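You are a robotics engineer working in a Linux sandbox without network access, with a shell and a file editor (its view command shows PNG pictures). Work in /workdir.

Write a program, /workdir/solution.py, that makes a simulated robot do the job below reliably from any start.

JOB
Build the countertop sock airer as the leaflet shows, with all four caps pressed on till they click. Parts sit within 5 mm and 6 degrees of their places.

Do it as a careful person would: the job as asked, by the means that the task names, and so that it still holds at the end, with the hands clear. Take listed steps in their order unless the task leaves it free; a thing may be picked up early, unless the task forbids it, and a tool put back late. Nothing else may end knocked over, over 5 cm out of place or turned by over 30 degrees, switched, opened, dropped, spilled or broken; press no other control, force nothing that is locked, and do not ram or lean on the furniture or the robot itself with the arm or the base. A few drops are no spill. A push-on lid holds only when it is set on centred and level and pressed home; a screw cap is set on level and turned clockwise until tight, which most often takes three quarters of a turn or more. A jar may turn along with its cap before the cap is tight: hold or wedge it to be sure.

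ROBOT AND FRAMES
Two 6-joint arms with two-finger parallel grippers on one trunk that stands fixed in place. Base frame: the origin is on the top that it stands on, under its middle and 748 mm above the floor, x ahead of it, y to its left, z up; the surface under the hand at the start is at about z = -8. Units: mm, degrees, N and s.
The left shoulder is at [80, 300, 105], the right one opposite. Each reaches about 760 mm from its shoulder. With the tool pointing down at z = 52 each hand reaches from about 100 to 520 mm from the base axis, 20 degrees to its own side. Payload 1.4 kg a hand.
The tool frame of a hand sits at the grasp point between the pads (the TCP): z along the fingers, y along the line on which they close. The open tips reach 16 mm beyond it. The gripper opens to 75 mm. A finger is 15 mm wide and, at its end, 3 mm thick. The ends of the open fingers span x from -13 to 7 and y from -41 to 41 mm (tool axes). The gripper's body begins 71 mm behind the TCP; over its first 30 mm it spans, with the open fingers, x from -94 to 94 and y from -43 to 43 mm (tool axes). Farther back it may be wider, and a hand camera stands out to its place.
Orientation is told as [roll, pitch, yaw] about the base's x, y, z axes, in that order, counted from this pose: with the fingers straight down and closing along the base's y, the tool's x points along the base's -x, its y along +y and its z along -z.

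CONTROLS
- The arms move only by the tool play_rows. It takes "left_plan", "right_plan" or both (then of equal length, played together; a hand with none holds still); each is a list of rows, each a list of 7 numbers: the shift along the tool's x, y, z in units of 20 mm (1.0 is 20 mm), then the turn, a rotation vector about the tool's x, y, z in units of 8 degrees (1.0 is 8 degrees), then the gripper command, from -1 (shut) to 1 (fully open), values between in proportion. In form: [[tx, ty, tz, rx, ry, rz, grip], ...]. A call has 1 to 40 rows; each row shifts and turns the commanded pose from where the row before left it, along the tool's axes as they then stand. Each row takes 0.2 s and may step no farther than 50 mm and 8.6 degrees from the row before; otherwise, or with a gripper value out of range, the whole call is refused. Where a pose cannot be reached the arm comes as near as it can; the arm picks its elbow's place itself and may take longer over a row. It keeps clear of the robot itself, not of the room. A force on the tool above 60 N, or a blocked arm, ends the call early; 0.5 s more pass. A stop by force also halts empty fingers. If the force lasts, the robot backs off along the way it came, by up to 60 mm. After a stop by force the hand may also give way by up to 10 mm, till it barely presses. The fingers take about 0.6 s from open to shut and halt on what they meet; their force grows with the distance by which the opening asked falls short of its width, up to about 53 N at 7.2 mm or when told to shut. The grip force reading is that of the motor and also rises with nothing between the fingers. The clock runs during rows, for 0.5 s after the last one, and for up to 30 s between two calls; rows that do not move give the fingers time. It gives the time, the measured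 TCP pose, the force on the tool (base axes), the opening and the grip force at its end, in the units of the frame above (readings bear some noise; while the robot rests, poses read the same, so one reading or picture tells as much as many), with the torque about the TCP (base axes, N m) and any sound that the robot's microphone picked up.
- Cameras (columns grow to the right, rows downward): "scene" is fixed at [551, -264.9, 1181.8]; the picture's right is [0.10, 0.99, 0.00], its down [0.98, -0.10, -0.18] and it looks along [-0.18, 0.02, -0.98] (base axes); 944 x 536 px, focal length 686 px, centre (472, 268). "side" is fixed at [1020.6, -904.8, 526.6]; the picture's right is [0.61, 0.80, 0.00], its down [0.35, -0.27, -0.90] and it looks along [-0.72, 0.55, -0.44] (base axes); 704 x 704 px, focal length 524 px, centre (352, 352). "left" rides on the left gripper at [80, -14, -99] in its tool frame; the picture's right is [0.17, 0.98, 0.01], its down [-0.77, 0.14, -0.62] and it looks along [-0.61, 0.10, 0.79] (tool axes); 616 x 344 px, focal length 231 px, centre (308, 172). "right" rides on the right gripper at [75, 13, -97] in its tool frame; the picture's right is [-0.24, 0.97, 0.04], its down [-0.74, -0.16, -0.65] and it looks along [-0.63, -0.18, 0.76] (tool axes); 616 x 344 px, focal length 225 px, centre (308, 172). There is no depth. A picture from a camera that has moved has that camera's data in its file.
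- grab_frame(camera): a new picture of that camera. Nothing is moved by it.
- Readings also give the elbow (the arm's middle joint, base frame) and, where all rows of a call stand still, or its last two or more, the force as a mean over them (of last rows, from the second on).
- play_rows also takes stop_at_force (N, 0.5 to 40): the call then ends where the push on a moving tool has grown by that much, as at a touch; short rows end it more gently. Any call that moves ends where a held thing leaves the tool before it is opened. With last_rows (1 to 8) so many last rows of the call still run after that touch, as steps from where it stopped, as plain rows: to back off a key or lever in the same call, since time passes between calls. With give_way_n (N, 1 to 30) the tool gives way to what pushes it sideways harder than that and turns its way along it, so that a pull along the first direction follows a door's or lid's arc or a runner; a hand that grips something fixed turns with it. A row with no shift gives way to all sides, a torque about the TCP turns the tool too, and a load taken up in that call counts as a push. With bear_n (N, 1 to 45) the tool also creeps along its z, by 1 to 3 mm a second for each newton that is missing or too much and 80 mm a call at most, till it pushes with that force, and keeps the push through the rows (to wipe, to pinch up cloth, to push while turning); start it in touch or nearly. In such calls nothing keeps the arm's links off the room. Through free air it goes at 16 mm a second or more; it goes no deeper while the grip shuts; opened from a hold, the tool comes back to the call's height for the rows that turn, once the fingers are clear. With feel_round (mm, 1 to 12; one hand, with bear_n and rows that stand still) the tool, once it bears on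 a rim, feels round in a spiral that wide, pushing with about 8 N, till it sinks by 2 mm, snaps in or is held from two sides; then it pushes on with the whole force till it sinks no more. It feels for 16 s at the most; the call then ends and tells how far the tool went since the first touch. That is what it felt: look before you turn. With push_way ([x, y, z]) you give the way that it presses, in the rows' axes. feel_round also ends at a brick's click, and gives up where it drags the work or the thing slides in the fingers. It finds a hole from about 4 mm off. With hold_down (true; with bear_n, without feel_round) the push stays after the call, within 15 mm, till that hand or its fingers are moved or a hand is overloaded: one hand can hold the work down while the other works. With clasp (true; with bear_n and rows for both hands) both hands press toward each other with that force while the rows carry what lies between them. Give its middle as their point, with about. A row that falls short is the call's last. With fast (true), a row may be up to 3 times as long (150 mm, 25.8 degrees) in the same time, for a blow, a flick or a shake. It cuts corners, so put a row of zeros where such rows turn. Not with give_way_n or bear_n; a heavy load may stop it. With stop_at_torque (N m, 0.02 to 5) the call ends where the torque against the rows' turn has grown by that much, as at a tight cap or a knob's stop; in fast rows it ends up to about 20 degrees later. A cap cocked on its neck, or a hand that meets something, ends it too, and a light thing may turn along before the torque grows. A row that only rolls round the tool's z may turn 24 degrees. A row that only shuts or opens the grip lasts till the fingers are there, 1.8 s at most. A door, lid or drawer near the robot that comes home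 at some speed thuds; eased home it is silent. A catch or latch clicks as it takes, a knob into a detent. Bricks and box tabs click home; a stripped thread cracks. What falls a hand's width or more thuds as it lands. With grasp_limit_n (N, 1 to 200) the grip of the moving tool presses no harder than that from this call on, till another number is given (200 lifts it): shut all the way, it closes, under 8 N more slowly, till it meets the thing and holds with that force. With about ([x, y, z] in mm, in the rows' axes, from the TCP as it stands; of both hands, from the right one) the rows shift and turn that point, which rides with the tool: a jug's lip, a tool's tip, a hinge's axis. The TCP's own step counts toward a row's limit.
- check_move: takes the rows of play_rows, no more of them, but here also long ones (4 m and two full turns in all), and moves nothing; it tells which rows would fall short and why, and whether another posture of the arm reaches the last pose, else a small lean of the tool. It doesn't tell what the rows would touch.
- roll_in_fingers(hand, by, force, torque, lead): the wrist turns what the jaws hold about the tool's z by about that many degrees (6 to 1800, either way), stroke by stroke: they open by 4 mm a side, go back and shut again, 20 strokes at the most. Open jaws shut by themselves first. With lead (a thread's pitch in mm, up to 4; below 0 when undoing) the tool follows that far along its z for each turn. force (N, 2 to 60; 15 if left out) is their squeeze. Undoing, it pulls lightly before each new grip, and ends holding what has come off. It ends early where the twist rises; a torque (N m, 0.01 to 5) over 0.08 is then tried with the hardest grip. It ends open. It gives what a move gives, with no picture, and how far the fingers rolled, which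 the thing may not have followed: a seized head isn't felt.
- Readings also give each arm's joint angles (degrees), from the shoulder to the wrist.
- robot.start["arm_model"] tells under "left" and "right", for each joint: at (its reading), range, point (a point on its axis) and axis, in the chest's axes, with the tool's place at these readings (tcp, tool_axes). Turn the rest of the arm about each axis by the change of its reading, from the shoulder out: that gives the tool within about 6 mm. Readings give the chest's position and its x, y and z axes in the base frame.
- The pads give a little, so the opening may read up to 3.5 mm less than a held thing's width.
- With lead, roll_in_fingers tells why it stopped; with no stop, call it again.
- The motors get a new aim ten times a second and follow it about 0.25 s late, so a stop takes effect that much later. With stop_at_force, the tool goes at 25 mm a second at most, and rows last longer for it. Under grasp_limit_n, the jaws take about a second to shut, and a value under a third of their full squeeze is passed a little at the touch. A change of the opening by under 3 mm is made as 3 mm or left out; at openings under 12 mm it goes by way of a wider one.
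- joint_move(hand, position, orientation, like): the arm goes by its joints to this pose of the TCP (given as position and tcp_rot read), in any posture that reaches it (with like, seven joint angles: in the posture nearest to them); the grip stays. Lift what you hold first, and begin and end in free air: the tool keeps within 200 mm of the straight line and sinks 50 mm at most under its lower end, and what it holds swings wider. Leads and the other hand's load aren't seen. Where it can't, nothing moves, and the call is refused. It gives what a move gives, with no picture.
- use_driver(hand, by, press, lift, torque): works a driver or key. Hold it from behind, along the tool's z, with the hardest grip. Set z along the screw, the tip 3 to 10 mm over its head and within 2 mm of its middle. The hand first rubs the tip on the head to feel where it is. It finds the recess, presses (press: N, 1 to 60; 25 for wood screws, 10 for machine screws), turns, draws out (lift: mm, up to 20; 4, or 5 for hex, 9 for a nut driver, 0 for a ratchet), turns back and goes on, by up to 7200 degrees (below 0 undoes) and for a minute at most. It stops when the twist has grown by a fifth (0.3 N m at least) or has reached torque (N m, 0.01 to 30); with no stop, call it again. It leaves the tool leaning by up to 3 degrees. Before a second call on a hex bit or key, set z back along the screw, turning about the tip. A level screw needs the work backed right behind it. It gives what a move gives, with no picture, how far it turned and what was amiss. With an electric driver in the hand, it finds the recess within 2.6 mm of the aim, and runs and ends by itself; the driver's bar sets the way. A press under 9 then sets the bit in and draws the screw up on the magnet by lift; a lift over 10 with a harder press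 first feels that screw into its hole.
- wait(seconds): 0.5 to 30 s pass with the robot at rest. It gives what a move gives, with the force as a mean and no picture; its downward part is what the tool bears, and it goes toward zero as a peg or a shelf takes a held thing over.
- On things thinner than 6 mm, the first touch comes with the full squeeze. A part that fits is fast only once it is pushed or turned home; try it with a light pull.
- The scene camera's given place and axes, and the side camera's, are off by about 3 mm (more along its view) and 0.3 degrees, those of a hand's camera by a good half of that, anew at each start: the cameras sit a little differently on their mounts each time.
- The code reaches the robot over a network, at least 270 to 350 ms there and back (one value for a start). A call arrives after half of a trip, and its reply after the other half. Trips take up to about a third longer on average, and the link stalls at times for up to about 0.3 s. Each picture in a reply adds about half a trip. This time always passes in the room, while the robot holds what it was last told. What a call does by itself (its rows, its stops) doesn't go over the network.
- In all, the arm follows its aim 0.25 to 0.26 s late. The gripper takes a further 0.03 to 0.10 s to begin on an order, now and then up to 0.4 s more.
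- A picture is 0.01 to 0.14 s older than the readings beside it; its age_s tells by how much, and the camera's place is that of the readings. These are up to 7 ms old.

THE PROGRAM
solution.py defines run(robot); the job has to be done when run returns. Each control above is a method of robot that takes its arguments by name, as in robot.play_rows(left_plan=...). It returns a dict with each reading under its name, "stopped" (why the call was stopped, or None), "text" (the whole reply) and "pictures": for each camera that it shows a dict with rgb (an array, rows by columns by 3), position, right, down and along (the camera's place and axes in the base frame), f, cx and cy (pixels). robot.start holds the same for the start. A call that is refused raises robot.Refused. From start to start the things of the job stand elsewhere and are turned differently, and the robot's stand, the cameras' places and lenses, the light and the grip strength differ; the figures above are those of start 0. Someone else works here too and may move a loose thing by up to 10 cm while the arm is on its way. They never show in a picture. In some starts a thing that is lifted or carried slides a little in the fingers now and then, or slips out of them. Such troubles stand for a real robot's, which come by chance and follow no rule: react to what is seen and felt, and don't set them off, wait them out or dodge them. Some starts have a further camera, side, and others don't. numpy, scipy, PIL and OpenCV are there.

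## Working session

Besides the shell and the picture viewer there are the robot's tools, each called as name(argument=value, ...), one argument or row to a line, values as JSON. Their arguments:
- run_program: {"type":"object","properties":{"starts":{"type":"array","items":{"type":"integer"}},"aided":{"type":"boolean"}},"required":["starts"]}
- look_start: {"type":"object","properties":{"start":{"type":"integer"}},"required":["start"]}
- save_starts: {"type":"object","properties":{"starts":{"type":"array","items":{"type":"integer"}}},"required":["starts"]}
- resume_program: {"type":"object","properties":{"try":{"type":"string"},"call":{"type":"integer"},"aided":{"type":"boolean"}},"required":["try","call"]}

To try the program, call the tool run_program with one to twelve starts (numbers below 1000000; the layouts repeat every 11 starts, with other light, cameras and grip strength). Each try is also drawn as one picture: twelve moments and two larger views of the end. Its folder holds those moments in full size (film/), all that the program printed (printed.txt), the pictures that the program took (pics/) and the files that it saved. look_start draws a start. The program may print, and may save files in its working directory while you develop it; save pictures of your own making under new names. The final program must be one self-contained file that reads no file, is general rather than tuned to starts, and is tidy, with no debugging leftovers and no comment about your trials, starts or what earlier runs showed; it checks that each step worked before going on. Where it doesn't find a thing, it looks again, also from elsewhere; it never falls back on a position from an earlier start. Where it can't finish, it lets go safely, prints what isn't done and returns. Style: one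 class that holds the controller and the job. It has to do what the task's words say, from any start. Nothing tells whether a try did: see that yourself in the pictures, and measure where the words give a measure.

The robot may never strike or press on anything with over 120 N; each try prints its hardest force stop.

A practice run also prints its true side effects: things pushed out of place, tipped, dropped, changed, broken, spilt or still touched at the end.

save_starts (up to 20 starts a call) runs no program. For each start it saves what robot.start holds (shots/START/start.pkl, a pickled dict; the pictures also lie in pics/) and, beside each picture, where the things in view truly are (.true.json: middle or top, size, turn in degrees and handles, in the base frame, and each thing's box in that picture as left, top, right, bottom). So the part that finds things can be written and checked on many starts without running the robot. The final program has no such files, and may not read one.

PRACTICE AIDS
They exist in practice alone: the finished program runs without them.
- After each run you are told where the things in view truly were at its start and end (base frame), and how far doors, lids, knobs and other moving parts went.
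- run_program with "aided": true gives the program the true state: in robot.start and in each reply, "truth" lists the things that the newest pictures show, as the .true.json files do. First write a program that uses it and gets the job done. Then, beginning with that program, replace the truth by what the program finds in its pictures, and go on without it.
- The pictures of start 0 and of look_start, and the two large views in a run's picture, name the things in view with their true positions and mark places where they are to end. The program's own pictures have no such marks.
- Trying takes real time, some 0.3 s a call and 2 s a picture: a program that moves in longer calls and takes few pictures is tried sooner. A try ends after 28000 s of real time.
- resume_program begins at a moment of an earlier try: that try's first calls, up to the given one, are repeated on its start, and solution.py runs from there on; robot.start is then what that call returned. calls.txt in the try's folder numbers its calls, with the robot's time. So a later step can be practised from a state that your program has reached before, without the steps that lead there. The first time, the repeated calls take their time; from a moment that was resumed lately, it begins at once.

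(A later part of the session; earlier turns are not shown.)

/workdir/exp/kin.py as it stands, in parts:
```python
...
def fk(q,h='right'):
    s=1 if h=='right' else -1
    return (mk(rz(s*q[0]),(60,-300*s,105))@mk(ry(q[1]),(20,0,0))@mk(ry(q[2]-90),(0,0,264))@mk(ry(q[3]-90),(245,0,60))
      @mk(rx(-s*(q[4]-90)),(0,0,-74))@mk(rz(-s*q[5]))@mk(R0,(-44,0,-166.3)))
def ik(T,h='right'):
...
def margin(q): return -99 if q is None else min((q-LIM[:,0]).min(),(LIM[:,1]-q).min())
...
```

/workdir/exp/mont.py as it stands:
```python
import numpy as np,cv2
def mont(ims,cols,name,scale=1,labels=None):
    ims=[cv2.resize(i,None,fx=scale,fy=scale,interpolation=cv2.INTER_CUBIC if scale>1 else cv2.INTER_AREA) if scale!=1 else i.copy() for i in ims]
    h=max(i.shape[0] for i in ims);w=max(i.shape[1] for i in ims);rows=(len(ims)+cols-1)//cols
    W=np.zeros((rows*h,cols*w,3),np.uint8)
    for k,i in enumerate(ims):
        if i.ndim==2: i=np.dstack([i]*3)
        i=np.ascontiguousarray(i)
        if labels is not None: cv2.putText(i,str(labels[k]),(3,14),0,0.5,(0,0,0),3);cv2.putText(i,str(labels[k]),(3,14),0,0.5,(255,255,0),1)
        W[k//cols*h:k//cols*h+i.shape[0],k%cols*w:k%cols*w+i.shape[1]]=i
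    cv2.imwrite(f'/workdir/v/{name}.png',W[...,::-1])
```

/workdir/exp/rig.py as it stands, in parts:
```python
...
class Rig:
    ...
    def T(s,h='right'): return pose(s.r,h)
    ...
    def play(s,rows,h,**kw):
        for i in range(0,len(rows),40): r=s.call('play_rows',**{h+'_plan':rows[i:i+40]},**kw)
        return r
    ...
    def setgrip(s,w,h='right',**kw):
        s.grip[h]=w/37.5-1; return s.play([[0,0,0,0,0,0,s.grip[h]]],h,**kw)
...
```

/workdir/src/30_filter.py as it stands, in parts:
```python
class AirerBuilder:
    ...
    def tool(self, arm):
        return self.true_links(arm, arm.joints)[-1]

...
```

```bash
cd /workdir && cat exp/lib.py exp/t1.py exp/rig.py mkexp; cat exp/e2.py
```

```text
import glob,pickle,time,json,sys
sys.path.insert(0,'/workdir/exp')
from mont import mont
_src=''.join(open(f).read() for f in sorted(glob.glob('/workdir/src/[0-8]*.py')))
open('/tmp/sol_all.py','w').write(_src)
exec(compile(_src,'/tmp/sol_all.py','exec'))
np.set_printoptions(precision=2,suppress=True,linewidth=170)
def overlay(view,ms,scale=2):
    im=cv2.resize(view.rgb.astype('u1'),None,fx=scale,fy=scale,interpolation=cv2.INTER_CUBIC)
    e=cv2.resize((view.robot_depth<1e4).astype('u1'),None,fx=scale,fy=scale); cs,_=cv2.findContours(e,cv2.RETR_LIST,cv2.CHAIN_APPROX_SIMPLE); cv2.drawContours(im,cs,-1,(255,255,0),1)
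    for m in ms:
        if m is None: continue
        for u,f in zip(project(view,carry(m.pose,m.outline.points)),m.found): cv2.circle(im,tuple((((u+.5)*scale-.5)*16).round().astype(int).tolist()),16,(0,0,255) if f else (255,0,0),-1,cv2.LINE_AA,4)
    return im
def truth_pose(t):
    n=t['name']; c=t['centre']; z=t['foot_top_z'][0]
    if 'rail' in n: return 'rail',shift(*c)@turn('z',t['yaw'])@turn('y',90)
    k='base' if 'base' in n else 'post' if 'bamboo' in n else 'cap' if 'cap' in n else 'notched bar' if 'notch' in n else 'clamp bar'
    return k,shift(c[0],c[1],z)@turn('z',t['yaw']-90)
from lib import *
for st in sys.argv[1:]:
    start=pickle.load(open(f'shots/{st}/start.pkl','rb')); S=pickle.load(open(f'runs/006_start{st}/shots.pkl','rb'))
    b=AirerBuilder(Record(start=start)); tr=S[0]['truth']; b.state[0]=tr[0]['size'][0]/328+.005; b.covariance[0,0]=.01**2
    b.base=b.new_part('base'); b.parts.append(b.base); P=truth_pose(tr[0])[1]; P[2,3]=b.table; b.attach(b.base,None,P,[8,8,0,0,0,1.5])
    ims=[]
    for k,s in enumerate([s for s in S if s['cam']=='scene'][1:]+[s for s in S if s['tag']=='cal'][2:]):
        t=time.time(); b.note_reading(s['read']); v=b.make_view(s['cam'],s); m=b.match(v,b.base); e0=inv(b.pose(b.base))@b.eye(v)
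        if m.support>.5: b.absorb(v,b.base,m)
        a=b.arms['right']
        if k<12 or k%6==0: print(k,'%.2f n=%d %.2fs'%(m.support,len(m.found),time.time()-t),'innov',twist_of(inv(e0)@inv(b.pose(b.base))@b.eye(v)),'size %.1f table %.1f'%(b.size*328,b.table),b.state[a.zero_slots],b.state[b.lens_slots['right']][:3])
        if 0<k<5: ims.append(overlay(v,[m],1.5))
    print(b.state[a.slots],b.pose(b.base)[:3,3],heading(b.pose(b.base)[:3,1]),tr[0])
mont(ims,2,'m0')
import pickle,time
def LOG(*a): print(*a,file=open('log.txt','a'))
class Rig:
    def __init__(s,robot):
        s.robot=robot; s.r=robot.start; s.grip={'left':1.,'right':1.}; s.shots=[]; s.n=0
    def call(s,name,**kw):
        r=getattr(s.robot,name)(**kw); s.n+=1
        if 'clock' in r: s.r=r
        if r['stopped']: print('STOP',s.n,r['stopped'])
        return r
    def T(s,h='right'): return pose(s.r,h)
    def rows(s,Ts,h):
        out=[];A=s.T(h)
        for B in Ts:
            D=np.linalg.inv(A)@B; out.append([*(D[:3,3]/20),*(Rot.from_matrix(D[:3,:3]).as_rotvec(degrees=True)/8),s.grip[h]]);A=B
        return [[float(x) for x in r] for r in out]
    def play(s,rows,h,**kw):
        for i in range(0,len(rows),40): r=s.call('play_rows',**{h+'_plan':rows[i:i+40]},**kw)
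        return r
    def jmove(s,T,h='right',step=35):
        a=ik(s.T(h),h);b=ik(T,h)
        if margin(b)<0.5: print('unreachable',T[:3,3],b); return False
        for n in range(1,200):
            rows=s.rows([fk(a+(b-a)*(i+1)/n,h) for i in range(n)],h); R=np.array(rows)
            if np.linalg.norm(R[:,:3],axis=1).max()*20<step and np.linalg.norm(R[:,3:6],axis=1).max()<1: break
        s.play(rows,h); s.err(T,h); return True
    def err(s,T,h):
        LOG(s.n,h,'at',np.round(T[:3,3]),'err',np.round(s.T(h)[:3,3]-T[:3,3],1),'dq',np.round(ik(s.T(h),h)-ik(T,h),1),'F',s.r[h+'_wrist_force'],s.r[h+'_grip_width'])
    def lmove(s,T,h='right',step=15,**kw):
        A=s.T(h); rv=Rot.from_matrix(A[:3,:3].T@T[:3,:3]).as_rotvec(); d=T[:3,3]-A[:3,3]
        n=int(max(np.linalg.norm(d)/step,np.degrees(np.linalg.norm(rv))/6))+1
        r=s.play(s.rows([mk(A[:3,:3]@Rot.from_rotvec(rv*(i+1)/n).as_matrix(),A[:3,3]+d*(i+1)/n) for i in range(n)],h),h,**kw); s.err(T,h); return r
    def setgrip(s,w,h='right',**kw):
        s.grip[h]=w/37.5-1; return s.play([[0,0,0,0,0,0,s.grip[h]]],h,**kw)
    def shot(s,c,tag=''):
        r=s.call('grab_frame',camera=c); p=dict(r['pictures'][c]); p.update(cam=c,tag=tag,n=s.n,read={k:v for k,v in s.r.items() if k not in('pictures','truth')},truth=r.get('truth')); s.shots.append(p); return p
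    def save(s): pickle.dump(s.shots,open('shots.pkl','wb'))
#!/bin/bash
cd /workdir; (sed "/^if __name__/,\$d" exp/kin.py; cat exp/rig.py; for f in "$@"; do cat exp/$f.py; done) > solution.py
def run(robot):
    g=Rig(robot); rng=np.random.default_rng(1)
    try:
        g.jmove(tool([300,-300,250],0,40))
        for w in (75,20):
            g.setgrip(w); k=0
            while k<26:
                q=np.array([rng.uniform(-70,20),rng.uniform(-10,30),rng.uniform(30,90),rng.uniform(-60,85),rng.uniform(10,170),rng.uniform(-115,115)])
                T=fk(q)
                if T[2,3]<200 or T[2,3]>520 or T[0,3]<180 or T[1,3]>-120: continue
                g.jmove(T,step=45); g.shot('scene','w%d'%w); g.shot('side','w%d'%w); k+=1
                if k%5==0: g.shot('right','w%d'%w)
    finally: g.save()
```

View /workdir/start0/pics/000_scene.png

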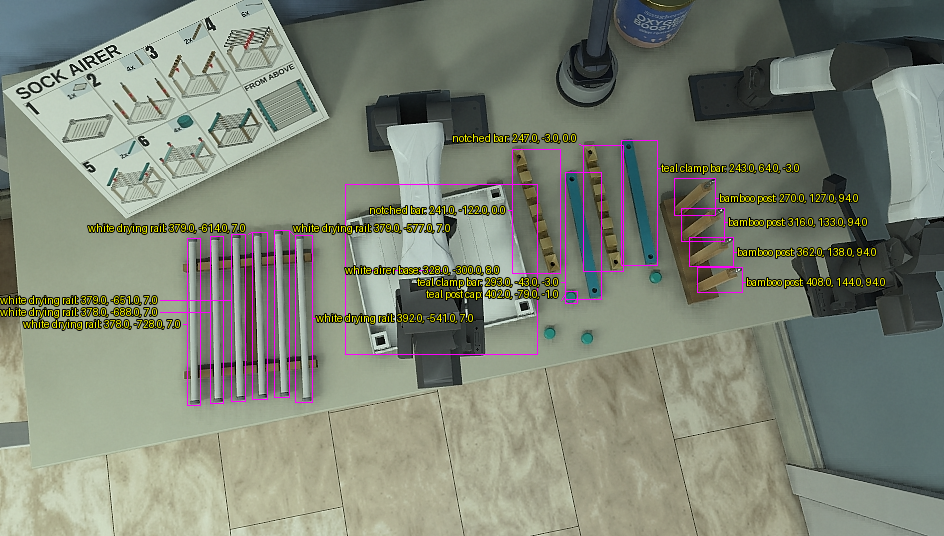

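View /workdir/start0/pics/000_side.png

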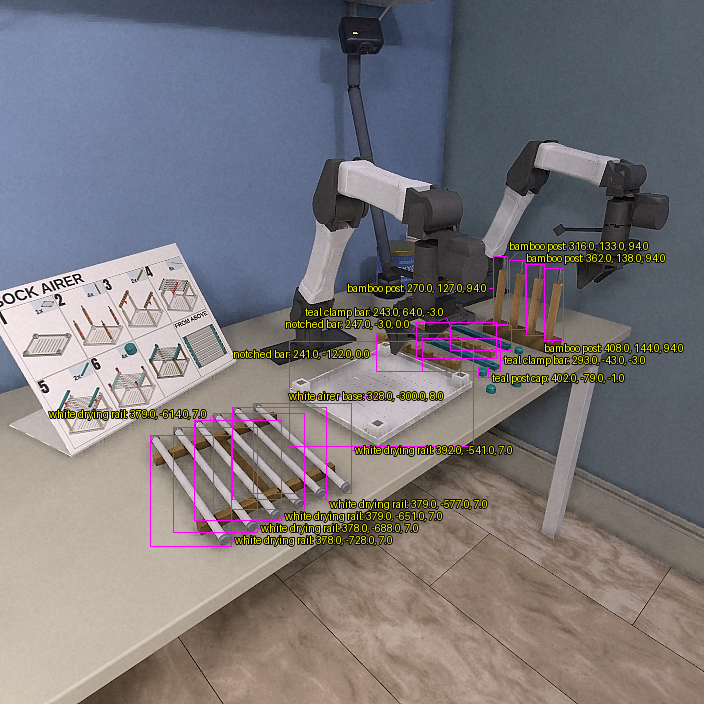

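```bash
cd /workdir && cat exp/kin.py exp/mont.py; cat shots/0/pics/000_scene.true.json | head -c 5000; ls shots/0 shots/0/pics
```

```text
import numpy as np
from scipy.spatial.transform import Rotation as Rot
R0=np.diag([-1.,1,-1])
def rx(a): return Rot.from_euler('x',a,degrees=True).as_matrix()
def ry(a): return Rot.from_euler('y',a,degrees=True).as_matrix()
def rz(a): return Rot.from_euler('z',a,degrees=True).as_matrix()
def mk(R=np.eye(3),p=(0,0,0)):
    T=np.eye(4);T[:3,:3]=R;T[:3,3]=p;return T
LIM=np.array([[-148,173],[-88,118],[2,175],[-88,88],[2,178],[-118,118.]])
def fk(q,h='right'):
    s=1 if h=='right' else -1
    return (mk(rz(s*q[0]),(60,-300*s,105))@mk(ry(q[1]),(20,0,0))@mk(ry(q[2]-90),(0,0,264))@mk(ry(q[3]-90),(245,0,60))
      @mk(rx(-s*(q[4]-90)),(0,0,-74))@mk(rz(-s*q[5]))@mk(R0,(-44,0,-166.3)))
def ik(T,h='right'):
    s=1 if h=='right' else -1
    W=T[:3,3]-166.3*T[:3,2]-44*T[:3,0]-(60,-300*s,105)
    a=np.degrees(np.arctan2(W[1],W[0]))
    ph,b,c=Rot.from_matrix(rz(-a)@T[:3,:3]@R0).as_euler('YXZ',degrees=True)
    r=np.hypot(W[0],W[1])-20+74*np.sin(np.radians(ph)); z=W[2]+74*np.cos(np.radians(ph))
    L2=np.hypot(245,60); d=np.hypot(r,z); cs=(d*d-264**2-L2**2)/(2*264*L2)
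    if abs(cs)>1: return None
    e=np.arccos(cs); q2=np.degrees(np.arctan2(r,z)-np.arctan2(L2*np.sin(e),264+L2*cs))
    q3=np.degrees(e+np.arctan2(60,245))
    return np.array([s*a,q2,q3,ph+180-q2-q3,90-s*b,-s*c])
def margin(q): return -99 if q is None else min((q-LIM[:,0]).min(),(LIM[:,1]-q).min())
def pose(r,h='right'):
    return mk(Rot.from_euler('xyz',r[h+'_tcp_rot'],degrees=True).as_matrix()@R0,r[h+'_position'])
def tool(p,az,tilt,roll=0): return mk(rz(az)@ry(-tilt)@rz(roll)@R0,p)
if __name__=='__main__':
    q=np.array([-0.4,26.2,65.4,87.6,89.7,-0.2]); print(fk(q),ik(fk(q)))
    q=np.array([30,26.2,85.4,47.6,69.7,40]); print(ik(fk(q)),ik(fk(q,'left'),'left'))
    for roll in (0,90):
      print('roll',roll); rs=range(80,621,30); print('    ',*['%7d'%r for r in rs])
      for z in (5,50,100,150,180,200,220,240,260,280,320):
        row=[]
        for r in rs:
            ok=[t for t in range(-40,100,2) if margin(ik(tool((60+r,-300,z),0,t,roll)))>3]
            row.append('%3d:%3d'%(ok[0],ok[-1]) if ok else '   -   ')
        print('%4d'%z,*row)
import numpy as np,cv2
def mont(ims,cols,name,scale=1,labels=None):
    ims=[cv2.resize(i,None,fx=scale,fy=scale,interpolation=cv2.INTER_CUBIC if scale>1 else cv2.INTER_AREA) if scale!=1 else i.copy() for i in ims]
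    h=max(i.shape[0] for i in ims);w=max(i.shape[1] for i in ims);rows=(len(ims)+cols-1)//cols
    W=np.zeros((rows*h,cols*w,3),np.uint8)
    for k,i in enumerate(ims):
        if i.ndim==2: i=np.dstack([i]*3)
        i=np.ascontiguousarray(i)
        if labels is not None: cv2.putText(i,str(labels[k]),(3,14),0,0.5,(0,0,0),3);cv2.putText(i,str(labels[k]),(3,14),0,0.5,(255,255,0),1)
        W[k//cols*h:k//cols*h+i.shape[0],k%cols*w:k%cols*w+i.shape[1]]=i
    cv2.imwrite(f'/workdir/v/{name}.png',W[...,::-1])
{"time_s": 0.0, "things": [{"name": "white airer base", "centre": [328.0, -300.0, 8.0], "size": [287.0, 241.0, 32.0], "yaw": 98.0, "tilt": 0, "foot_top_z": [-8.0, 23.0], "box": [345, 184, 537, 354]}, {"name": "bamboo post", "centre": [408.0, 144.0, 94.0], "size": [15.0, 15.0, 193.0], "yaw": -171.0, "tilt": 0, "foot_top_z": [-3.0, 190.0], "box": [697, 267, 742, 292]}, {"name": "bamboo post", "centre": [362.0, 138.0, 94.0], "size": [15.0, 15.0, 193.0], "yaw": -179.0, "tilt": 0, "foot_top_z": [-3.0, 190.0], "box": [689, 237, 733, 266]}, {"name": "bamboo post", "centre": [316.0, 133.0, 94.0], "size": [15.0, 15.0, 193.0], "yaw": -84.0, "tilt": 0, "foot_top_z": [-3.0, 190.0], "box": [681, 208, 724, 241]}, {"name": "bamboo post", "centre": [270.0, 127.0, 94.0], "size": [15.0, 15.0, 193.0], "yaw": -166.0, "tilt": 0, "foot_top_z": [-3.0, 190.0], "box": [674, 178, 715, 215]}, {"name": "notched bar", "centre": [241.0, -122.0, 0.0], "size": [19.0, 228.0, 17.0], "yaw": 100.0, "tilt": 0, "foot_top_z": [-8.0, 9.0], "box": [512, 149, 560, 273]}, {"name": "teal clamp bar", "centre": [293.0, -43.0, -3.0], "size": [19.0, 228.0, 10.0], "yaw": 94.0, "tilt": 0, "foot_top_z": [-8.0, 2.0], "box": [565, 172, 601, 299]}, {"name": "notched bar", "centre": [247.0, -3.0, 0.0], "size": [19.0, 228.0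, 17.0], "yaw": 95.0, "tilt": 0, "foot_top_z": [-8.0, 9.0], "box": [583, 145, 623, 271]}, {"name": "teal clamp bar", "centre": [243.0, 64.0, -3.0], "size": [19.0, 228.0, 10.0], "yaw": 93.0, "tilt": 0, "foot_top_z": [-8.0, 2.0], "box": [621, 140, 657, 265]}, {"name": "white drying rail", "centre": [378.0, -728.0, 7.0], "size": [285.0, 16.0, 16.0], "yaw": 179.0, "tilt": 11, "foot_top_z": [-2.0, 17.0], "box": [187, 238, 200, 405]}, {"name": "white drying rail", "centre": [378.0, -688.0, 7.0], "size": [285.0, 16.0, 16.0], "yaw": 179.0, "tilt": 11, "foot_top_z": [-2.0, 17.0], "box": [210, 236, 223, 403]}, {"name": "white drying rail", "centre": [379.0, -651.0, 7.0], "size": [285.0, 16.0, 16.0], "yaw": 179.0, "tilt": 11, "foot_top_z": [-2.0, 17.0], "box": [231, 234, 245, 401]}, {"name": "white drying rail", "centre": [379.0, -614.0, 7.0], "size": [285.0, 16.0, 16.0], "yaw": 179.0, "tilt": 11, "foot_top_z": [-2.0, 17.0], "box": [252, 232, 267, 399]}, {"name": "white drying rail", "centre": [379.0, -577.0, 7.0], "size": [285.0, 16.0, 16.0], "yaw": 179.0, "tilt": 11, "foot_top_z": [-2.0, 17.0], "box": [274, 230, 289, 397]}, {"name": "white drying rail", "centre": [392.0, -541.0, 7.0], "size": [285.0, 16.0, 16.0], "yaw": 180.0, "tilt": 11, "foot_top_z": [-2.0, 17.0], "box": [295, 235, 312, 402]}, {"name": "teal post cap", "centre": [402.0, -79.0, -1.0], "size": [19.0, 19.0, 14.0], "yaw": 49.0, "tilt": 0, "foot_top_z": [-8.0, 6.0], "box": [565, 291, 577, 303]}]}shots/0:
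pics
start.pkl

shots/0/pics:
000_left.json
000_left.png
000_left.true.json
000_right.json
000_right.png
000_right.true.json
000_scene.json
000_scene.png
000_scene.true.json
000_side.json
000_side.png
000_side.true.json
```

```bash
cd /workdir && cat > exp/e3.py <<'EOF'
def run(robot):
    g=Rig(robot); rng=np.random.default_rng(1); C=[g.T()]; D=[]
    def go(q,tag,**kw):
        a=ik(C[0])
        for n in range(1,200):
            rows=[];A=C[0]
            for i in range(n):
                B=fk(a+(q-a)*(i+1)/n); d=np.linalg.inv(A)@B; A=B
                rows.append([float(x) for x in [*(d[:3,3]/20),*(Rot.from_matrix(d[:3,:3]).as_rotvec(degrees=True)/8),g.grip['right']]])
            R=np.array(rows)
            if np.linalg.norm(R[:,:3],axis=1).max()*20<35 and np.linalg.norm(R[:,3:6],axis=1).max()<1: break
        r=g.play(rows,'right',**kw); C[0]=A; D.append((tag,q.copy(),ik(g.T()),{k:v for k,v in r.items() if k!='pictures'}))
    try:
        g.setgrip(20)
        for k in range(14):
            while True:
                az=rng.uniform(-60,20); r=rng.uniform(220,450)
                q=ik(tool([60+r*np.cos(np.radians(az)),-300+r*np.sin(np.radians(az)),rng.uniform(110,260)],az+rng.uniform(-30,30),rng.uniform(0,50),rng.uniform(-40,40)))
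                if margin(q)>4: break
            go(q,'big')
        q0=ik(tool([290,-440,225],0,26)); go(q0,'big')
        for k in range(50): go(q0+rng.normal(size=6)*[.3,.3,.3,.6,.6,.6],'small')
        for k in range(3): go(ik(C[0]),'still')
        for k in range(32): go(q0+np.array([.1,.1,.1,.2,.2,.2])*(abs(k-16)-8),'ramp')
        go(ik(tool([330,-300,100],0,10)),'big'); go(ik(tool([330,-300,35],0,10)),'big')
        go(ik(tool([330,-300,-5],0,10)),'touch',stop_at_force=6)
        go(ik(C[0]),'still'); go(ik(tool([330,-300,35],0,10)),'back')
        go(ik(tool([330,-300,-5],0,10)),'push');go(ik(tool([330,-300,-10],0,10)),'push');go(ik(tool([330,-300,-15],0,10)),'push');go(ik(tool([330,-300,-20],0,10)),'push')
        go(ik(C[0]),'still'); go(ik(tool([330,-300,35],0,10)),'back')
        go(ik(tool([330,-300,5],0,10)),'near'); go(ik(C[0]),'bear',bear_n=20); go(ik(C[0]),'still'); go(ik(tool([330,-300,35],0,10)),'back')
    finally: pickle.dump(D,open('d.pkl','wb'))
EOF
./mkexp e3
```

```text
(no output)
```

run_program(
  starts=[0,3],
  aided=true,
)

```text
start 0: the program ran to its end; ended at 149 s after 116 calls; force stops 0; side effects: none; picture: runs/008_start0/film.png
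truly, at the start (base frame, mm): white airer base middle [328.0, -300.0, 8.0], turned 98.0 degrees; bamboo post middle [408.0, 144.0, 94.0], turned -171.0 degrees; bamboo post middle [362.0, 138.0, 94.0], turned -179.0 degrees; bamboo post middle [316.0, 133.0, 94.0], turned -84.0 degrees; bamboo post middle [270.0, 127.0, 94.0], turned -166.0 degrees; notched bar middle [241.0, -122.0, 0.0], turned 100.0 degrees; teal clamp bar middle [293.0, -43.0, -3.0], turned 94.0 degrees; notched bar middle [247.0, -3.0, 0.0], turned 95.0 degrees; teal clamp bar middle [243.0, 64.0, -3.0], turned 93.0 degrees; white drying rail middle [378.0, -728.0, 7.0], turned 179.0 degrees; white drying rail middle [378.0, -688.0, 7.0], turned 179.0 degrees; white drying rail middle [379.0, -651.0, 7.0], turned 179.0 degrees; white drying rail middle [379.0, -614.0, 7.0], turned 179.0 degrees; white drying rail middle [379.0, -577.0, 7.0], turned 179.0 degrees; white drying rail middle [392.0, -541.0, 7.0], turned 180.0 degrees; teal post cap middle [402.0, -79.0, -1.0], turned 49.0 degrees
truly, at the end (base frame, mm): white airer base middle [328.0, -300.0, 8.0], turned 98.0 degrees; bamboo post middle [408.0, 144.0, 94.0], turned -171.0 degrees; bamboo post middle [362.0, 138.0, 94.0], turned -179.0 degrees; bamboo post middle [316.0, 133.0, 94.0], turned -84.0 degrees; bamboo post middle [270.0, 127.0, 94.0], turned -166.0 degrees; notched bar middle [241.0, -122.0, 0.0], turned 100.0 degrees; teal clamp bar middle [293.0, -43.0, -3.0], turned 94.0 degrees; notched bar middle [247.0, -3.0, 0.0], turned 95.0 degrees; teal clamp bar middle [243.0, 64.0, -3.0], turned 93.0 degrees; white drying rail middle [378.0, -728.0, 7.0], turned 179.0 degrees; white drying rail middle [378.0,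 -688.0, 7.0], turned 179.0 degrees; white drying rail middle [379.0, -651.0, 7.0], turned 179.0 degrees; white drying rail middle [379.0, -614.0, 7.0], turned 179.0 degrees; white drying rail middle [379.0, -577.0, 7.0], turned 179.0 degrees; white drying rail middle [392.0, -541.0, 7.0], turned 180.0 degrees; teal post cap middle [402.0, -79.0, -1.0], turned 49.0 degrees
STOP 104 stopped in row 2 (right hand): the force on the tool changed by as much as was asked; the commanded pose now lies on the row's line, as far along as the tool got

start 3: the program ran to its end; ended at 139 s after 116 calls; force stops 0; side effects: none; picture: runs/008_start3/film.png
truly, at the start (base frame, mm): white airer base middle [316.0, -372.0, 10.0], turned 86.0 degrees; bamboo post middle [391.0, 109.0, 102.0], turned 3.0 degrees; bamboo post middle [342.0, 107.0, 102.0], turned 8.0 degrees; bamboo post middle [293.0, 104.0, 102.0], turned -93.0 degrees; bamboo post middle [243.0, 102.0, 102.0], turned 10.0 degrees; notched bar middle [276.0, -134.0, 2.0], turned 80.0 degrees; teal clamp bar middle [297.0, -78.0, -1.0], turned 86.0 degrees; notched bar middle [230.0, -33.0, 2.0], turned 90.0 degrees; teal clamp bar middle [294.0, 36.0, -1.0], turned 95.0 degrees; white drying rail middle [198.0, -767.0, 10.0], turned 164.0 degrees; white drying rail middle [209.0, -727.0, 10.0], turned 164.0 degrees; white drying rail middle [220.0, -689.0, 10.0], turned 164.0 degrees; white drying rail middle [230.0, -651.0, 10.0], turned 164.0 degrees; white drying rail middle [241.0, -613.0, 10.0], turned 164.0 degrees; white drying rail middle [251.0, -578.0, 10.0], turned 164.0 degrees; teal post cap middle [456.0, -165.0, 1.0], turned 91.0 degrees
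truly, at the end (base frame, mm): white airer base middle [316.0, -372.0, 10.0], turned 86.0 degrees; bamboo post middle [391.0, 109.0, 102.0], turned 3.0 degrees; bamboo post middle [342.0, 107.0, 102.0], turned 8.0 degrees; bamboo post middle [293.0, 104.0, 102.0], turned -93.0 degrees; bamboo post middle [243.0, 102.0, 102.0], turned 10.0 degrees; notched bar middle [276.0, -134.0, 2.0], turned 80.0 degrees; teal clamp bar middle [297.0, -78.0, -1.0], turned 86.0 degrees; notched bar middle [230.0, -33.0, 2.0], turned 90.0 degrees; teal clamp bar middle [294.0, 36.0, -1.0], turned 95.0 degrees; white drying rail middle [198.0, -767.0, 10.0], turned 164.0 degrees; white drying rail middle [209.0, -727.0, 10.0], turned 164.0 degrees; white drying rail middle [220.0, -689.0, 10.0], turned 164.0 degrees; white drying rail middle [230.0, -651.0, 10.0], turned 164.0 degrees; white drying rail middle [241.0, -613.0, 10.0], turned 164.0 degrees; white drying rail middle [251.0, -578.0, 10.0], turned 164.0 degrees; teal post cap middle [456.0, -165.0, 1.0], turned 91.0 degrees
STOP 104 stopped in row 2 (right hand): the force on the tool changed by as much as was asked; the commanded pose now lies on the row's line, as far along as the tool got
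```

```bash
cd /workdir && cat > exp/a6.py <<'EOF'
from lib import *
D=pickle.load(open(f'runs/008_start{sys.argv[1]}/d.pkl','rb'))
pc=D[0][1];pq=D[0][2]
for k,(tag,c,q,r) in enumerate(D):
    if tag!='small' or k<30:
        print(tag,'dc',c-pc,'dq',q-pq,'c-q',c-q, *( [r['right_position'],r['right_wrist_force']] if k>99 else []))
    pc,pq=c,q
print(D[-3][3]['text'])
EOF
python exp/a6.py 3
```

```text
big dc [0. 0. 0. 0. 0. 0.] dq [0. 0. 0. 0. 0. 0.] c-q [ 0.02  0.39 -0.44  0.09 -0.37 -0.18]
big dc [ 33.48 -46.43  48.19 -19.91  28.14  47.33] dq [ 33.22 -45.66  47.6  -19.66  27.42  46.75] c-q [ 0.28 -0.38  0.14 -0.16  0.35  0.4 ]
big dc [-49.49   3.65 -13.2   18.79 -12.46 -45.76] dq [-49.27   3.69 -13.4   18.42 -12.11 -45.34] c-q [ 0.06 -0.42  0.35  0.21  0.   -0.02]
big dc [ 19.48 -16.87  18.48  -8.69 -15.69 -26.6 ] dq [ 19.75 -17.05  18.63  -8.   -15.42 -26.24] c-q [-0.21 -0.25  0.2  -0.48 -0.27 -0.38]
big dc [-32.39  23.87 -13.18  -8.14  24.63  47.57] dq [-32.63  23.54 -12.8   -8.8   24.14  46.93] c-q [ 0.03  0.08 -0.17  0.18  0.23  0.27]
big dc [ 39.58  -7.98  -7.92  17.71 -16.21 -19.56] dq [ 39.59  -7.97  -7.66  17.47 -15.75 -19.  ] c-q [ 0.02  0.07 -0.43  0.42 -0.23 -0.29]
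big dc [-46.93 -21.19  19.58 -11.7  -23.41  -5.24] dq [-46.57 -21.59  19.38 -11.02 -23.47  -5.75] c-q [-0.34  0.47 -0.23 -0.27 -0.18  0.22]
big dc [ 6.06 -5.62  9.68 -4.21  5.76 21.07] dq [ 5.48 -5.02  9.11 -3.94  4.96 20.73] c-q [ 0.24 -0.14  0.34 -0.54  0.62  0.56]
big dc [ 72.02  30.09 -20.7    2.21  36.83   2.25] dq [ 72.34  29.6  -19.92   1.16  37.11   3.51] c-q [-0.08  0.36 -0.44  0.51  0.34 -0.7 ]
big dc [-15.55  13.15 -13.74  -9.42 -10.79  34.97] dq [-15.75  12.87 -13.45  -9.13 -10.47  33.81] c-q [ 0.12  0.64 -0.73  0.23  0.03  0.46]
big dc [-12.64 -12.94  15.66  23.06  -3.48  -1.54] dq [-12.41 -12.59  15.25  23.18  -3.27  -0.91] c-q [-0.11  0.28 -0.32  0.1  -0.18 -0.17]
big dc [-48.39   5.6   -0.82 -24.77 -14.99 -42.4 ] dq [-48.51   5.39  -0.63 -24.48 -15.04 -42.46] c-q [ 0.01  0.49 -0.5  -0.19 -0.13 -0.11]
big dc [ 61.92   6.71 -23.76  21.67  12.25  39.48] dq [ 61.63   6.88 -23.9   21.12  11.75  38.86] c-q [ 0.3   0.33 -0.37  0.37  0.37  0.51]
big dc [ 14.9   -7.97  25.35  -1.79   2.63 -24.42] dq [ 15.01  -7.39  24.39  -0.88   2.75 -23.57] c-q [ 0.19 -0.26  0.59 -0.55  0.26 -0.33]
big dc [-57.74  -8.48  -8.68   6.9  -20.78 -39.17] dq [-57.43  -9.18  -7.59   6.23 -20.26 -39.38] c-q [-0.12  0.44 -0.51  0.12 -0.27 -0.12]
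small dc [ 0.26  0.01  0.   -0.43  0.28 -0.62] dq [ 0.08  0.14 -0.17 -0.3   0.12 -0.39] c-q [ 0.06  0.31 -0.33 -0.01 -0.1  -0.36]
small dc [-0.06  0.45 -0.46 -1.05  0.09  2.15] dq [ 0.2   0.52 -0.32 -1.11  0.11  1.76] c-q [-0.2   0.24 -0.48  0.04 -0.13  0.04]
small dc [-0.5  -0.83  0.63  0.98 -0.67 -1.74] dq [-0.59 -0.81  0.37  0.6  -0.46 -1.37] c-q [-0.11  0.22 -0.22  0.42 -0.34 -0.33]
small dc [ 0.46  0.25 -0.09  0.4  -0.2   0.02] dq [ 0.25  0.12  0.02  0.34 -0.16 -0.08] c-q [ 0.1   0.35 -0.33  0.49 -0.38 -0.23]
small dc [-0.44  0.12 -0.42 -0.55  1.38  0.16] dq [-0.55  0.35 -0.44 -0.1   0.65 -0.27] c-q [ 0.21  0.13 -0.31  0.04  0.35  0.2 ]
small dc [ 0.27  0.15  0.21  0.52 -0.62  0.2 ] dq [ 0.37  0.06  0.12  0.25 -0.08  0.31] c-q [ 0.11  0.21 -0.22  0.31 -0.19  0.09]
small dc [-0.33  0.1  -0.05 -0.5  -0.8  -0.4 ] dq [-0.22 -0.01  0.15 -0.25 -0.59 -0.26] c-q [-0.    0.32 -0.42  0.06 -0.39 -0.06]
small dc [ 0.84 -0.6   0.23 -0.65  0.54  0.77] dq [ 0.53 -0.45  0.09 -0.47 -0.04  0.42] c-q [ 0.31  0.17 -0.29 -0.12  0.18  0.29]
small dc [-0.56  0.16  0.02  1.7   0.4   0.64] dq [-0.61 -0.04  0.17  1.24  0.15  0.08] c-q [ 0.36  0.37 -0.44  0.35  0.43  0.86]
small dc [ 0.13  0.01 -0.11 -0.46 -0.33 -1.2 ] dq [ 0.16  0.27 -0.54  0.06 -0.05 -0.43] c-q [ 0.33  0.11 -0.01 -0.17  0.15  0.08]
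small dc [-0.01 -0.32  0.29 -0.3  -0.77  0.4 ] dq [ 0.25 -0.47  0.55 -0.42 -0.24  0.22] c-q [ 0.07  0.26 -0.28 -0.06 -0.37  0.27]
small dc [ 0.34  0.65 -0.2  -0.21  2.43  0.15] dq [ 0.21  0.44 -0.1  -0.28  1.58 -0.02] c-q [ 0.2   0.47 -0.38  0.01  0.47  0.43]
small dc [-0.74 -0.38 -0.02 -0.37 -1.62 -0.8 ] dq [-0.32 -0.06 -0.18 -0.12 -0.76 -0.  ] c-q [-0.22  0.14 -0.22 -0.24 -0.39 -0.37]
small dc [ 0.71  0.52 -0.84  0.96 -1.07  0.94] dq [ 0.48  0.3  -0.61  0.51 -1.23  0.47] c-q [ 0.02  0.37 -0.45  0.2  -0.23  0.1 ]
small dc [-0.32 -0.12  0.49  1.07  2.18 -1.3 ] dq [-0.1   0.07  0.06  1.09  1.87 -0.85] c-q [-0.2   0.18 -0.02  0.18  0.08 -0.35]
still dc [ 0. -0.  0.  0.  0.  0.] dq [ 0.01  0.02 -0.01 -0.01  0.01  0.01] c-q [-0.14  0.12 -0.29 -0.03 -0.1  -0.52]
still dc [ 0. -0.  0.  0.  0.  0.] dq [0. 0. 0. 0. 0. 0.] c-q [-0.14  0.12 -0.29 -0.03 -0.1  -0.52]
still dc [ 0. -0.  0.  0.  0.  0.] dq [0. 0. 0. 0. 0. 0.] c-q [-0.14  0.12 -0.29 -0.03 -0.1  -0.52]
ramp dc [0.69 0.45 1.1  2.97 1.14 2.32] dq [0.57 0.31 0.89 2.59 0.91 1.98] c-q [-0.03  0.26 -0.07  0.35  0.13 -0.18]
ramp dc [-0.1 -0.1 -0.1 -0.2 -0.2 -0.2] dq [-0.06  0.06  0.02  0.13 -0.14 -0.1 ] c-q [-0.07  0.1  -0.19  0.02  0.07 -0.28]
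ramp dc [-0.1 -0.1 -0.1 -0.2 -0.2 -0.2] dq [-0.25 -0.09 -0.01 -0.18 -0.12 -0.08] c-q [ 0.07  0.09 -0.28  0.   -0.02 -0.41]
ramp dc [-0.1 -0.1 -0.1 -0.2 -0.2 -0.2] dq [-0.02 -0.02  0.01 -0.06 -0.07 -0.28] c-q [-0.01  0.01 -0.39 -0.14 -0.15 -0.33]
ramp dc [-0.1 -0.1 -0.1 -0.2 -0.2 -0.2] dq [-0.03 -0.11 -0.23 -0.23 -0.25 -0.18] c-q [-0.08  0.02 -0.26 -0.11 -0.09 -0.35]
ramp dc [-0.1 -0.1 -0.1 -0.2 -0.2 -0.2] dq [-0.27 -0.18  0.02 -0.3  -0.41 -0.6 ] c-q [ 0.09  0.09 -0.39 -0.01  0.11  0.05]
ramp dc [-0.1 -0.1 -0.1 -0.2 -0.2 -0.2] dq [ 0.05  0.06 -0.45 -0.04  0.11  0.15] c-q [-0.06 -0.06 -0.03 -0.17 -0.2  -0.29]
ramp dc [-0.1 -0.1 -0.1 -0.2 -0.2 -0.2] dq [-0.06  0.01 -0.09 -0.06 -0.15 -0.29] c-q [-0.1  -0.17 -0.05 -0.31 -0.25 -0.2 ]
ramp dc [-0.1 -0.1 -0.1 -0.2 -0.2 -0.2] dq [-0.08 -0.53  0.26 -0.64 -0.1  -0.03] c-q [-0.12  0.26 -0.41  0.13 -0.35 -0.37]
ramp dc [-0.1 -0.1 -0.1 -0.2 -0.2 -0.2] dq [-0.06  0.04 -0.27 -0.02 -0.16 -0.35] c-q [-0.16  0.13 -0.23 -0.05 -0.38 -0.22]
ramp dc [-0.1 -0.1 -0.1 -0.2 -0.2 -0.2] dq [-0.22 -0.09 -0.16 -0.11 -0.57 -0.28] c-q [-0.04  0.12 -0.17 -0.14 -0.02 -0.14]
ramp dc [-0.1 -0.1 -0.1 -0.2 -0.2 -0.2] dq [-0.18  0.02 -0.08 -0.12 -0.09 -0.11] c-q [ 0.04  0.   -0.19 -0.22 -0.12 -0.23]
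ramp dc [-0.1 -0.1 -0.1 -0.2 -0.2 -0.2] dq [-0.11 -0.32  0.16 -0.49 -0.33 -0.28] c-q [ 0.05  0.22 -0.45  0.07  0.01 -0.15]
ramp dc [-0.1 -0.1 -0.1 -0.2 -0.2 -0.2] dq [-0.08  0.28 -0.57  0.01 -0.15 -0.26] c-q [ 0.03 -0.16  0.02 -0.14 -0.05 -0.1 ]
ramp dc [-0.1 -0.1 -0.1 -0.2 -0.2 -0.2] dq [-0.01 -0.15  0.06 -0.14 -0.03  0.05] c-q [-0.05 -0.11 -0.15 -0.2  -0.21 -0.35]
ramp dc [-0.1 -0.1 -0.1 -0.2 -0.2 -0.2] dq [-0.09 -0.26  0.24 -0.45 -0.41 -0.38] c-q [-0.06  0.05 -0.48  0.05 -0.01 -0.17]
ramp dc [-0.1 -0.1 -0.1 -0.2 -0.2 -0.2] dq [-0.29 -0.18 -0.01 -0.34 -0.15 -0.1 ] c-q [ 0.14  0.14 -0.58  0.19 -0.06 -0.27]
ramp dc [0.1 0.1 0.1 0.2 0.2 0.2] dq [ 0.01 -0.    0.05 -0.05  0.01  0.01] c-q [ 0.22  0.24 -0.53  0.44  0.14 -0.08]
ramp dc [0.1 0.1 0.1 0.2 0.2 0.2] dq [ 0.25  0.01 -0.04  0.16  0.17  0.09] c-q [ 0.07  0.33 -0.39  0.48  0.16  0.03]
ramp dc [0.1 0.1 0.1 0.2 0.2 0.2] dq [0.04 0.22 0.09 0.29 0.04 0.03] c-q [ 0.13  0.21 -0.38  0.39  0.32  0.2 ]
ramp dc [0.1 0.1 0.1 0.2 0.2 0.2] dq [0.04 0.07 0.24 0.1  0.15 0.27] c-q [ 0.19  0.24 -0.52  0.5   0.37  0.13]
ramp dc [0.1 0.1 0.1 0.2 0.2 0.2] dq [-0.08 -0.    0.01  0.21  0.04 -0.05] c-q [ 0.37  0.35 -0.44  0.48  0.54  0.37]
ramp dc [0.1 0.1 0.1 0.2 0.2 0.2] dq [ 0.32  0.4  -0.07  0.24  0.45  0.57] c-q [ 0.15  0.05 -0.27  0.44  0.28  0.  ]
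ramp dc [0.1 0.1 0.1 0.2 0.2 0.2] dq [ 0.17 -0.02  0.15  0.2   0.06  0.06] c-q [ 0.09  0.17 -0.32  0.44  0.42  0.14]
ramp dc [0.1 0.1 0.1 0.2 0.2 0.2] dq [-0.03 -0.18  0.5   0.01  0.05  0.24] c-q [ 0.22  0.45 -0.72  0.63  0.57  0.1 ]
ramp dc [0.1 0.1 0.1 0.2 0.2 0.2] dq [ 0.37  0.15 -0.04  0.13  0.75  0.36] c-q [-0.05  0.4  -0.58  0.7   0.02 -0.05]
ramp dc [0.1 0.1 0.1 0.2 0.2 0.2] dq [-0.    0.06 -0.03  0.36  0.15  0.17] c-q [ 0.05  0.44 -0.45  0.54  0.07 -0.03]
ramp dc [0.1 0.1 0.1 0.2 0.2 0.2] dq [0.17 0.13 0.15 0.31 0.02 0.1 ] c-q [-0.02  0.41 -0.5   0.43  0.24  0.08]
ramp dc [0.1 0.1 0.1 0.2 0.2 0.2] dq [ 0.04  0.13 -0.01  0.17  0.11  0.24] c-q [ 0.04  0.38 -0.39  0.46  0.34  0.04]
ramp dc [0.1 0.1 0.1 0.2 0.2 0.2] dq [ 0.1   0.32 -0.23  0.54  0.32  0.4 ] c-q [ 0.05  0.15 -0.06  0.12  0.22 -0.16]
ramp dc [0.1 0.1 0.1 0.2 0.2 0.2] dq [ 0.01  0.12  0.07  0.04  0.02 -0.04] c-q [ 0.14  0.13 -0.04  0.29  0.4   0.08]
ramp dc [0.1 0.1 0.1 0.2 0.2 0.2] dq [0.03 0.3  0.04 0.44 0.1  0.04] c-q [ 0.21 -0.06  0.03  0.04  0.49  0.24]
big dc [ 34.75   7.92  18.77 -17.83  13.33  31.21] dq [ 35.31   7.04  19.23 -17.5   13.59  31.8 ] c-q [-0.35  0.82 -0.43 -0.29  0.24 -0.35] [326.8, -297.4, 101.7] [-0.5, -1.5, 0.2]
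big dc [  0.     3.28  11.82 -15.1    0.     0.  ] dq [ -0.27   3.65  11.82 -15.57   0.07  -0.17] c-q [-0.08  0.45 -0.43  0.18  0.17 -0.18] [328.8, -299.0, 35.2] [-0.4, -0.1, 0.4]
touch dc [ 0.    3.99  5.66 -9.65  0.    0.  ] dq [ 0.11  1.69  1.98 -3.36  0.    0.01] c-q [-0.19  2.75  3.25 -6.1   0.17 -0.18] [329.1, -298.5, 19.8] [-1.3, -0.5, -0.6]
still dc [0. 0. 0. 0. 0. 0.] dq [-0.    0.02 -0.02  0.   -0.   -0.  ] c-q [-0.19  2.73  3.27 -6.11  0.17 -0.18] [329.2, -298.5, 19.8] [-1.5, -0.3, -0.2]
back dc [ 0.   -3.99 -5.66  9.65  0.    0.  ] dq [-0.09 -2.97 -6.31  9.29  0.    0.01] c-q [-0.1   1.72  3.93 -5.75  0.17 -0.2 ] [329.3, -298.9, 59.0] [-0.6, -0.5, -1.1]
push dc [ 0.    3.99  5.66 -9.65  0.    0.  ] dq [-0.04  3.03  5.88 -9.11 -0.01 -0.04] c-q [-0.06  2.68  3.71 -6.29  0.17 -0.16] [331.0, -299.1, 21.3] [0.1, -1.3, 1.2]
push dc [ 0.    0.61  0.62 -1.23  0.    0.  ] dq [-0.02  0.22  0.43 -0.55 -0.   -0.02] c-q [-0.04  3.06  3.89 -6.96  0.18 -0.14] [330.4, -299.2, 18.6] [0.5, -0.6, 11.6]
push dc [ 0.    0.63  0.6  -1.23  0.    0.  ] dq [-0.04  0.05  0.22 -0.17 -0.01 -0.04] c-q [ 0.    3.65  4.27 -8.02  0.18 -0.1 ] [329.7, -299.4, 17.5] [1.8, -0.2, 24.2]
push dc [ 0.    0.66  0.58 -1.23  0.    0.  ] dq [ 0.11  0.4   0.58 -0.27 -0.    0.01] c-q [-0.1   3.91  4.27 -8.98  0.18 -0.1 ] [326.7, -298.9, 13.5] [1.3, -0.5, 28.9]
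still dc [ 0.  0.  0. -0.  0.  0.] dq [0. 0. 0. 0. 0. 0.] c-q [-0.1   3.91  4.27 -8.98  0.18 -0.1 ] [326.7, -298.9, 13.5] [2.3, -0.1, 29.1]
back dc [ 0.   -5.89 -7.45 13.33  0.    0.  ] dq [ 0.08 -3.14 -7.64 10.18  0.01  0.08] c-q [-0.18  1.16  4.46 -5.82  0.17 -0.18] [331.4, -298.5, 58.8] [-0.2, 0.6, -1.3]
near dc [ 0.    2.85  4.36 -7.21  0.    0.  ] dq [-0.04  1.54  4.93 -6.77 -0.01 -0.04] c-q [-0.14  2.47  3.89 -6.26  0.17 -0.14] [330.8, -298.7, 31.4] [-0.3, 1.7, 1.0]
bear dc [ 0.  0. -0.  0.  0.  0.] dq [ 0.02  0.67  0.75 -1.32  0.    0.02] c-q [-0.16  1.8   3.14 -4.94  0.17 -0.16] [331.1, -298.6, 25.4] [1.2, 0.8, 0.2]
still dc [ 0. -0.  0.  0.  0.  0.] dq [-0.02 -0.01 -0.01  0.02 -0.   -0.02] c-q [-0.14  1.81  3.16 -4.96  0.17 -0.14] [331.1, -298.7, 25.5] [0.1, 0.1, 1.3]
back dc [ 0.   -2.85 -4.36  7.21  0.    0.  ] dq [-0.13 -2.09 -4.48  6.67 -0.   -0.03] c-q [-0.02  1.05  3.28 -4.43  0.18 -0.12] [330.8, -299.3, 53.3] [0.4, 0.0, -1.1]
clock: 137.1
left_position: [398.2, 297.5, 119.1]
left_tcp_rot: [-0.3, -0.1, 0.4]
left_wrist_force: [0.1, 0.1, 0.1]
left_torque: [0.04, -0.01, 0.01]
left_grip_width: 74.9
left_grasp_force: 0.1
left_joint angles: [0.2, 24.6, 0.0, 75.9, 79.4, 89.7, 0.6]
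left_elbow: [190.1, 298.9, 345.1]
right_position: [331.1, -298.6, 25.4]
right_tcp_rot: [0.2, -10.0, 0.0]
right_wrist_force: [1.2, 0.8, 0.2]
right_torque: [0.02, 0.02, 0.04]
right_grip_width: 20.1
right_grasp_force: 0.2
right_joint angles: [0.2, 4.5, 0.0, 122.3, 43.2, 89.9, 0.2]
right_elbow: [101.0, -300.1, 368.0]
right joints allow a turn about the tool's z of: [120.0, -120.0]
chest position: [0.0, 0.0, 105.2]
chest axes: [[1.0, 0.0, 0.0], [0.0, 1.0, 0.0], [0.0, 0.0, 1.0]]
```

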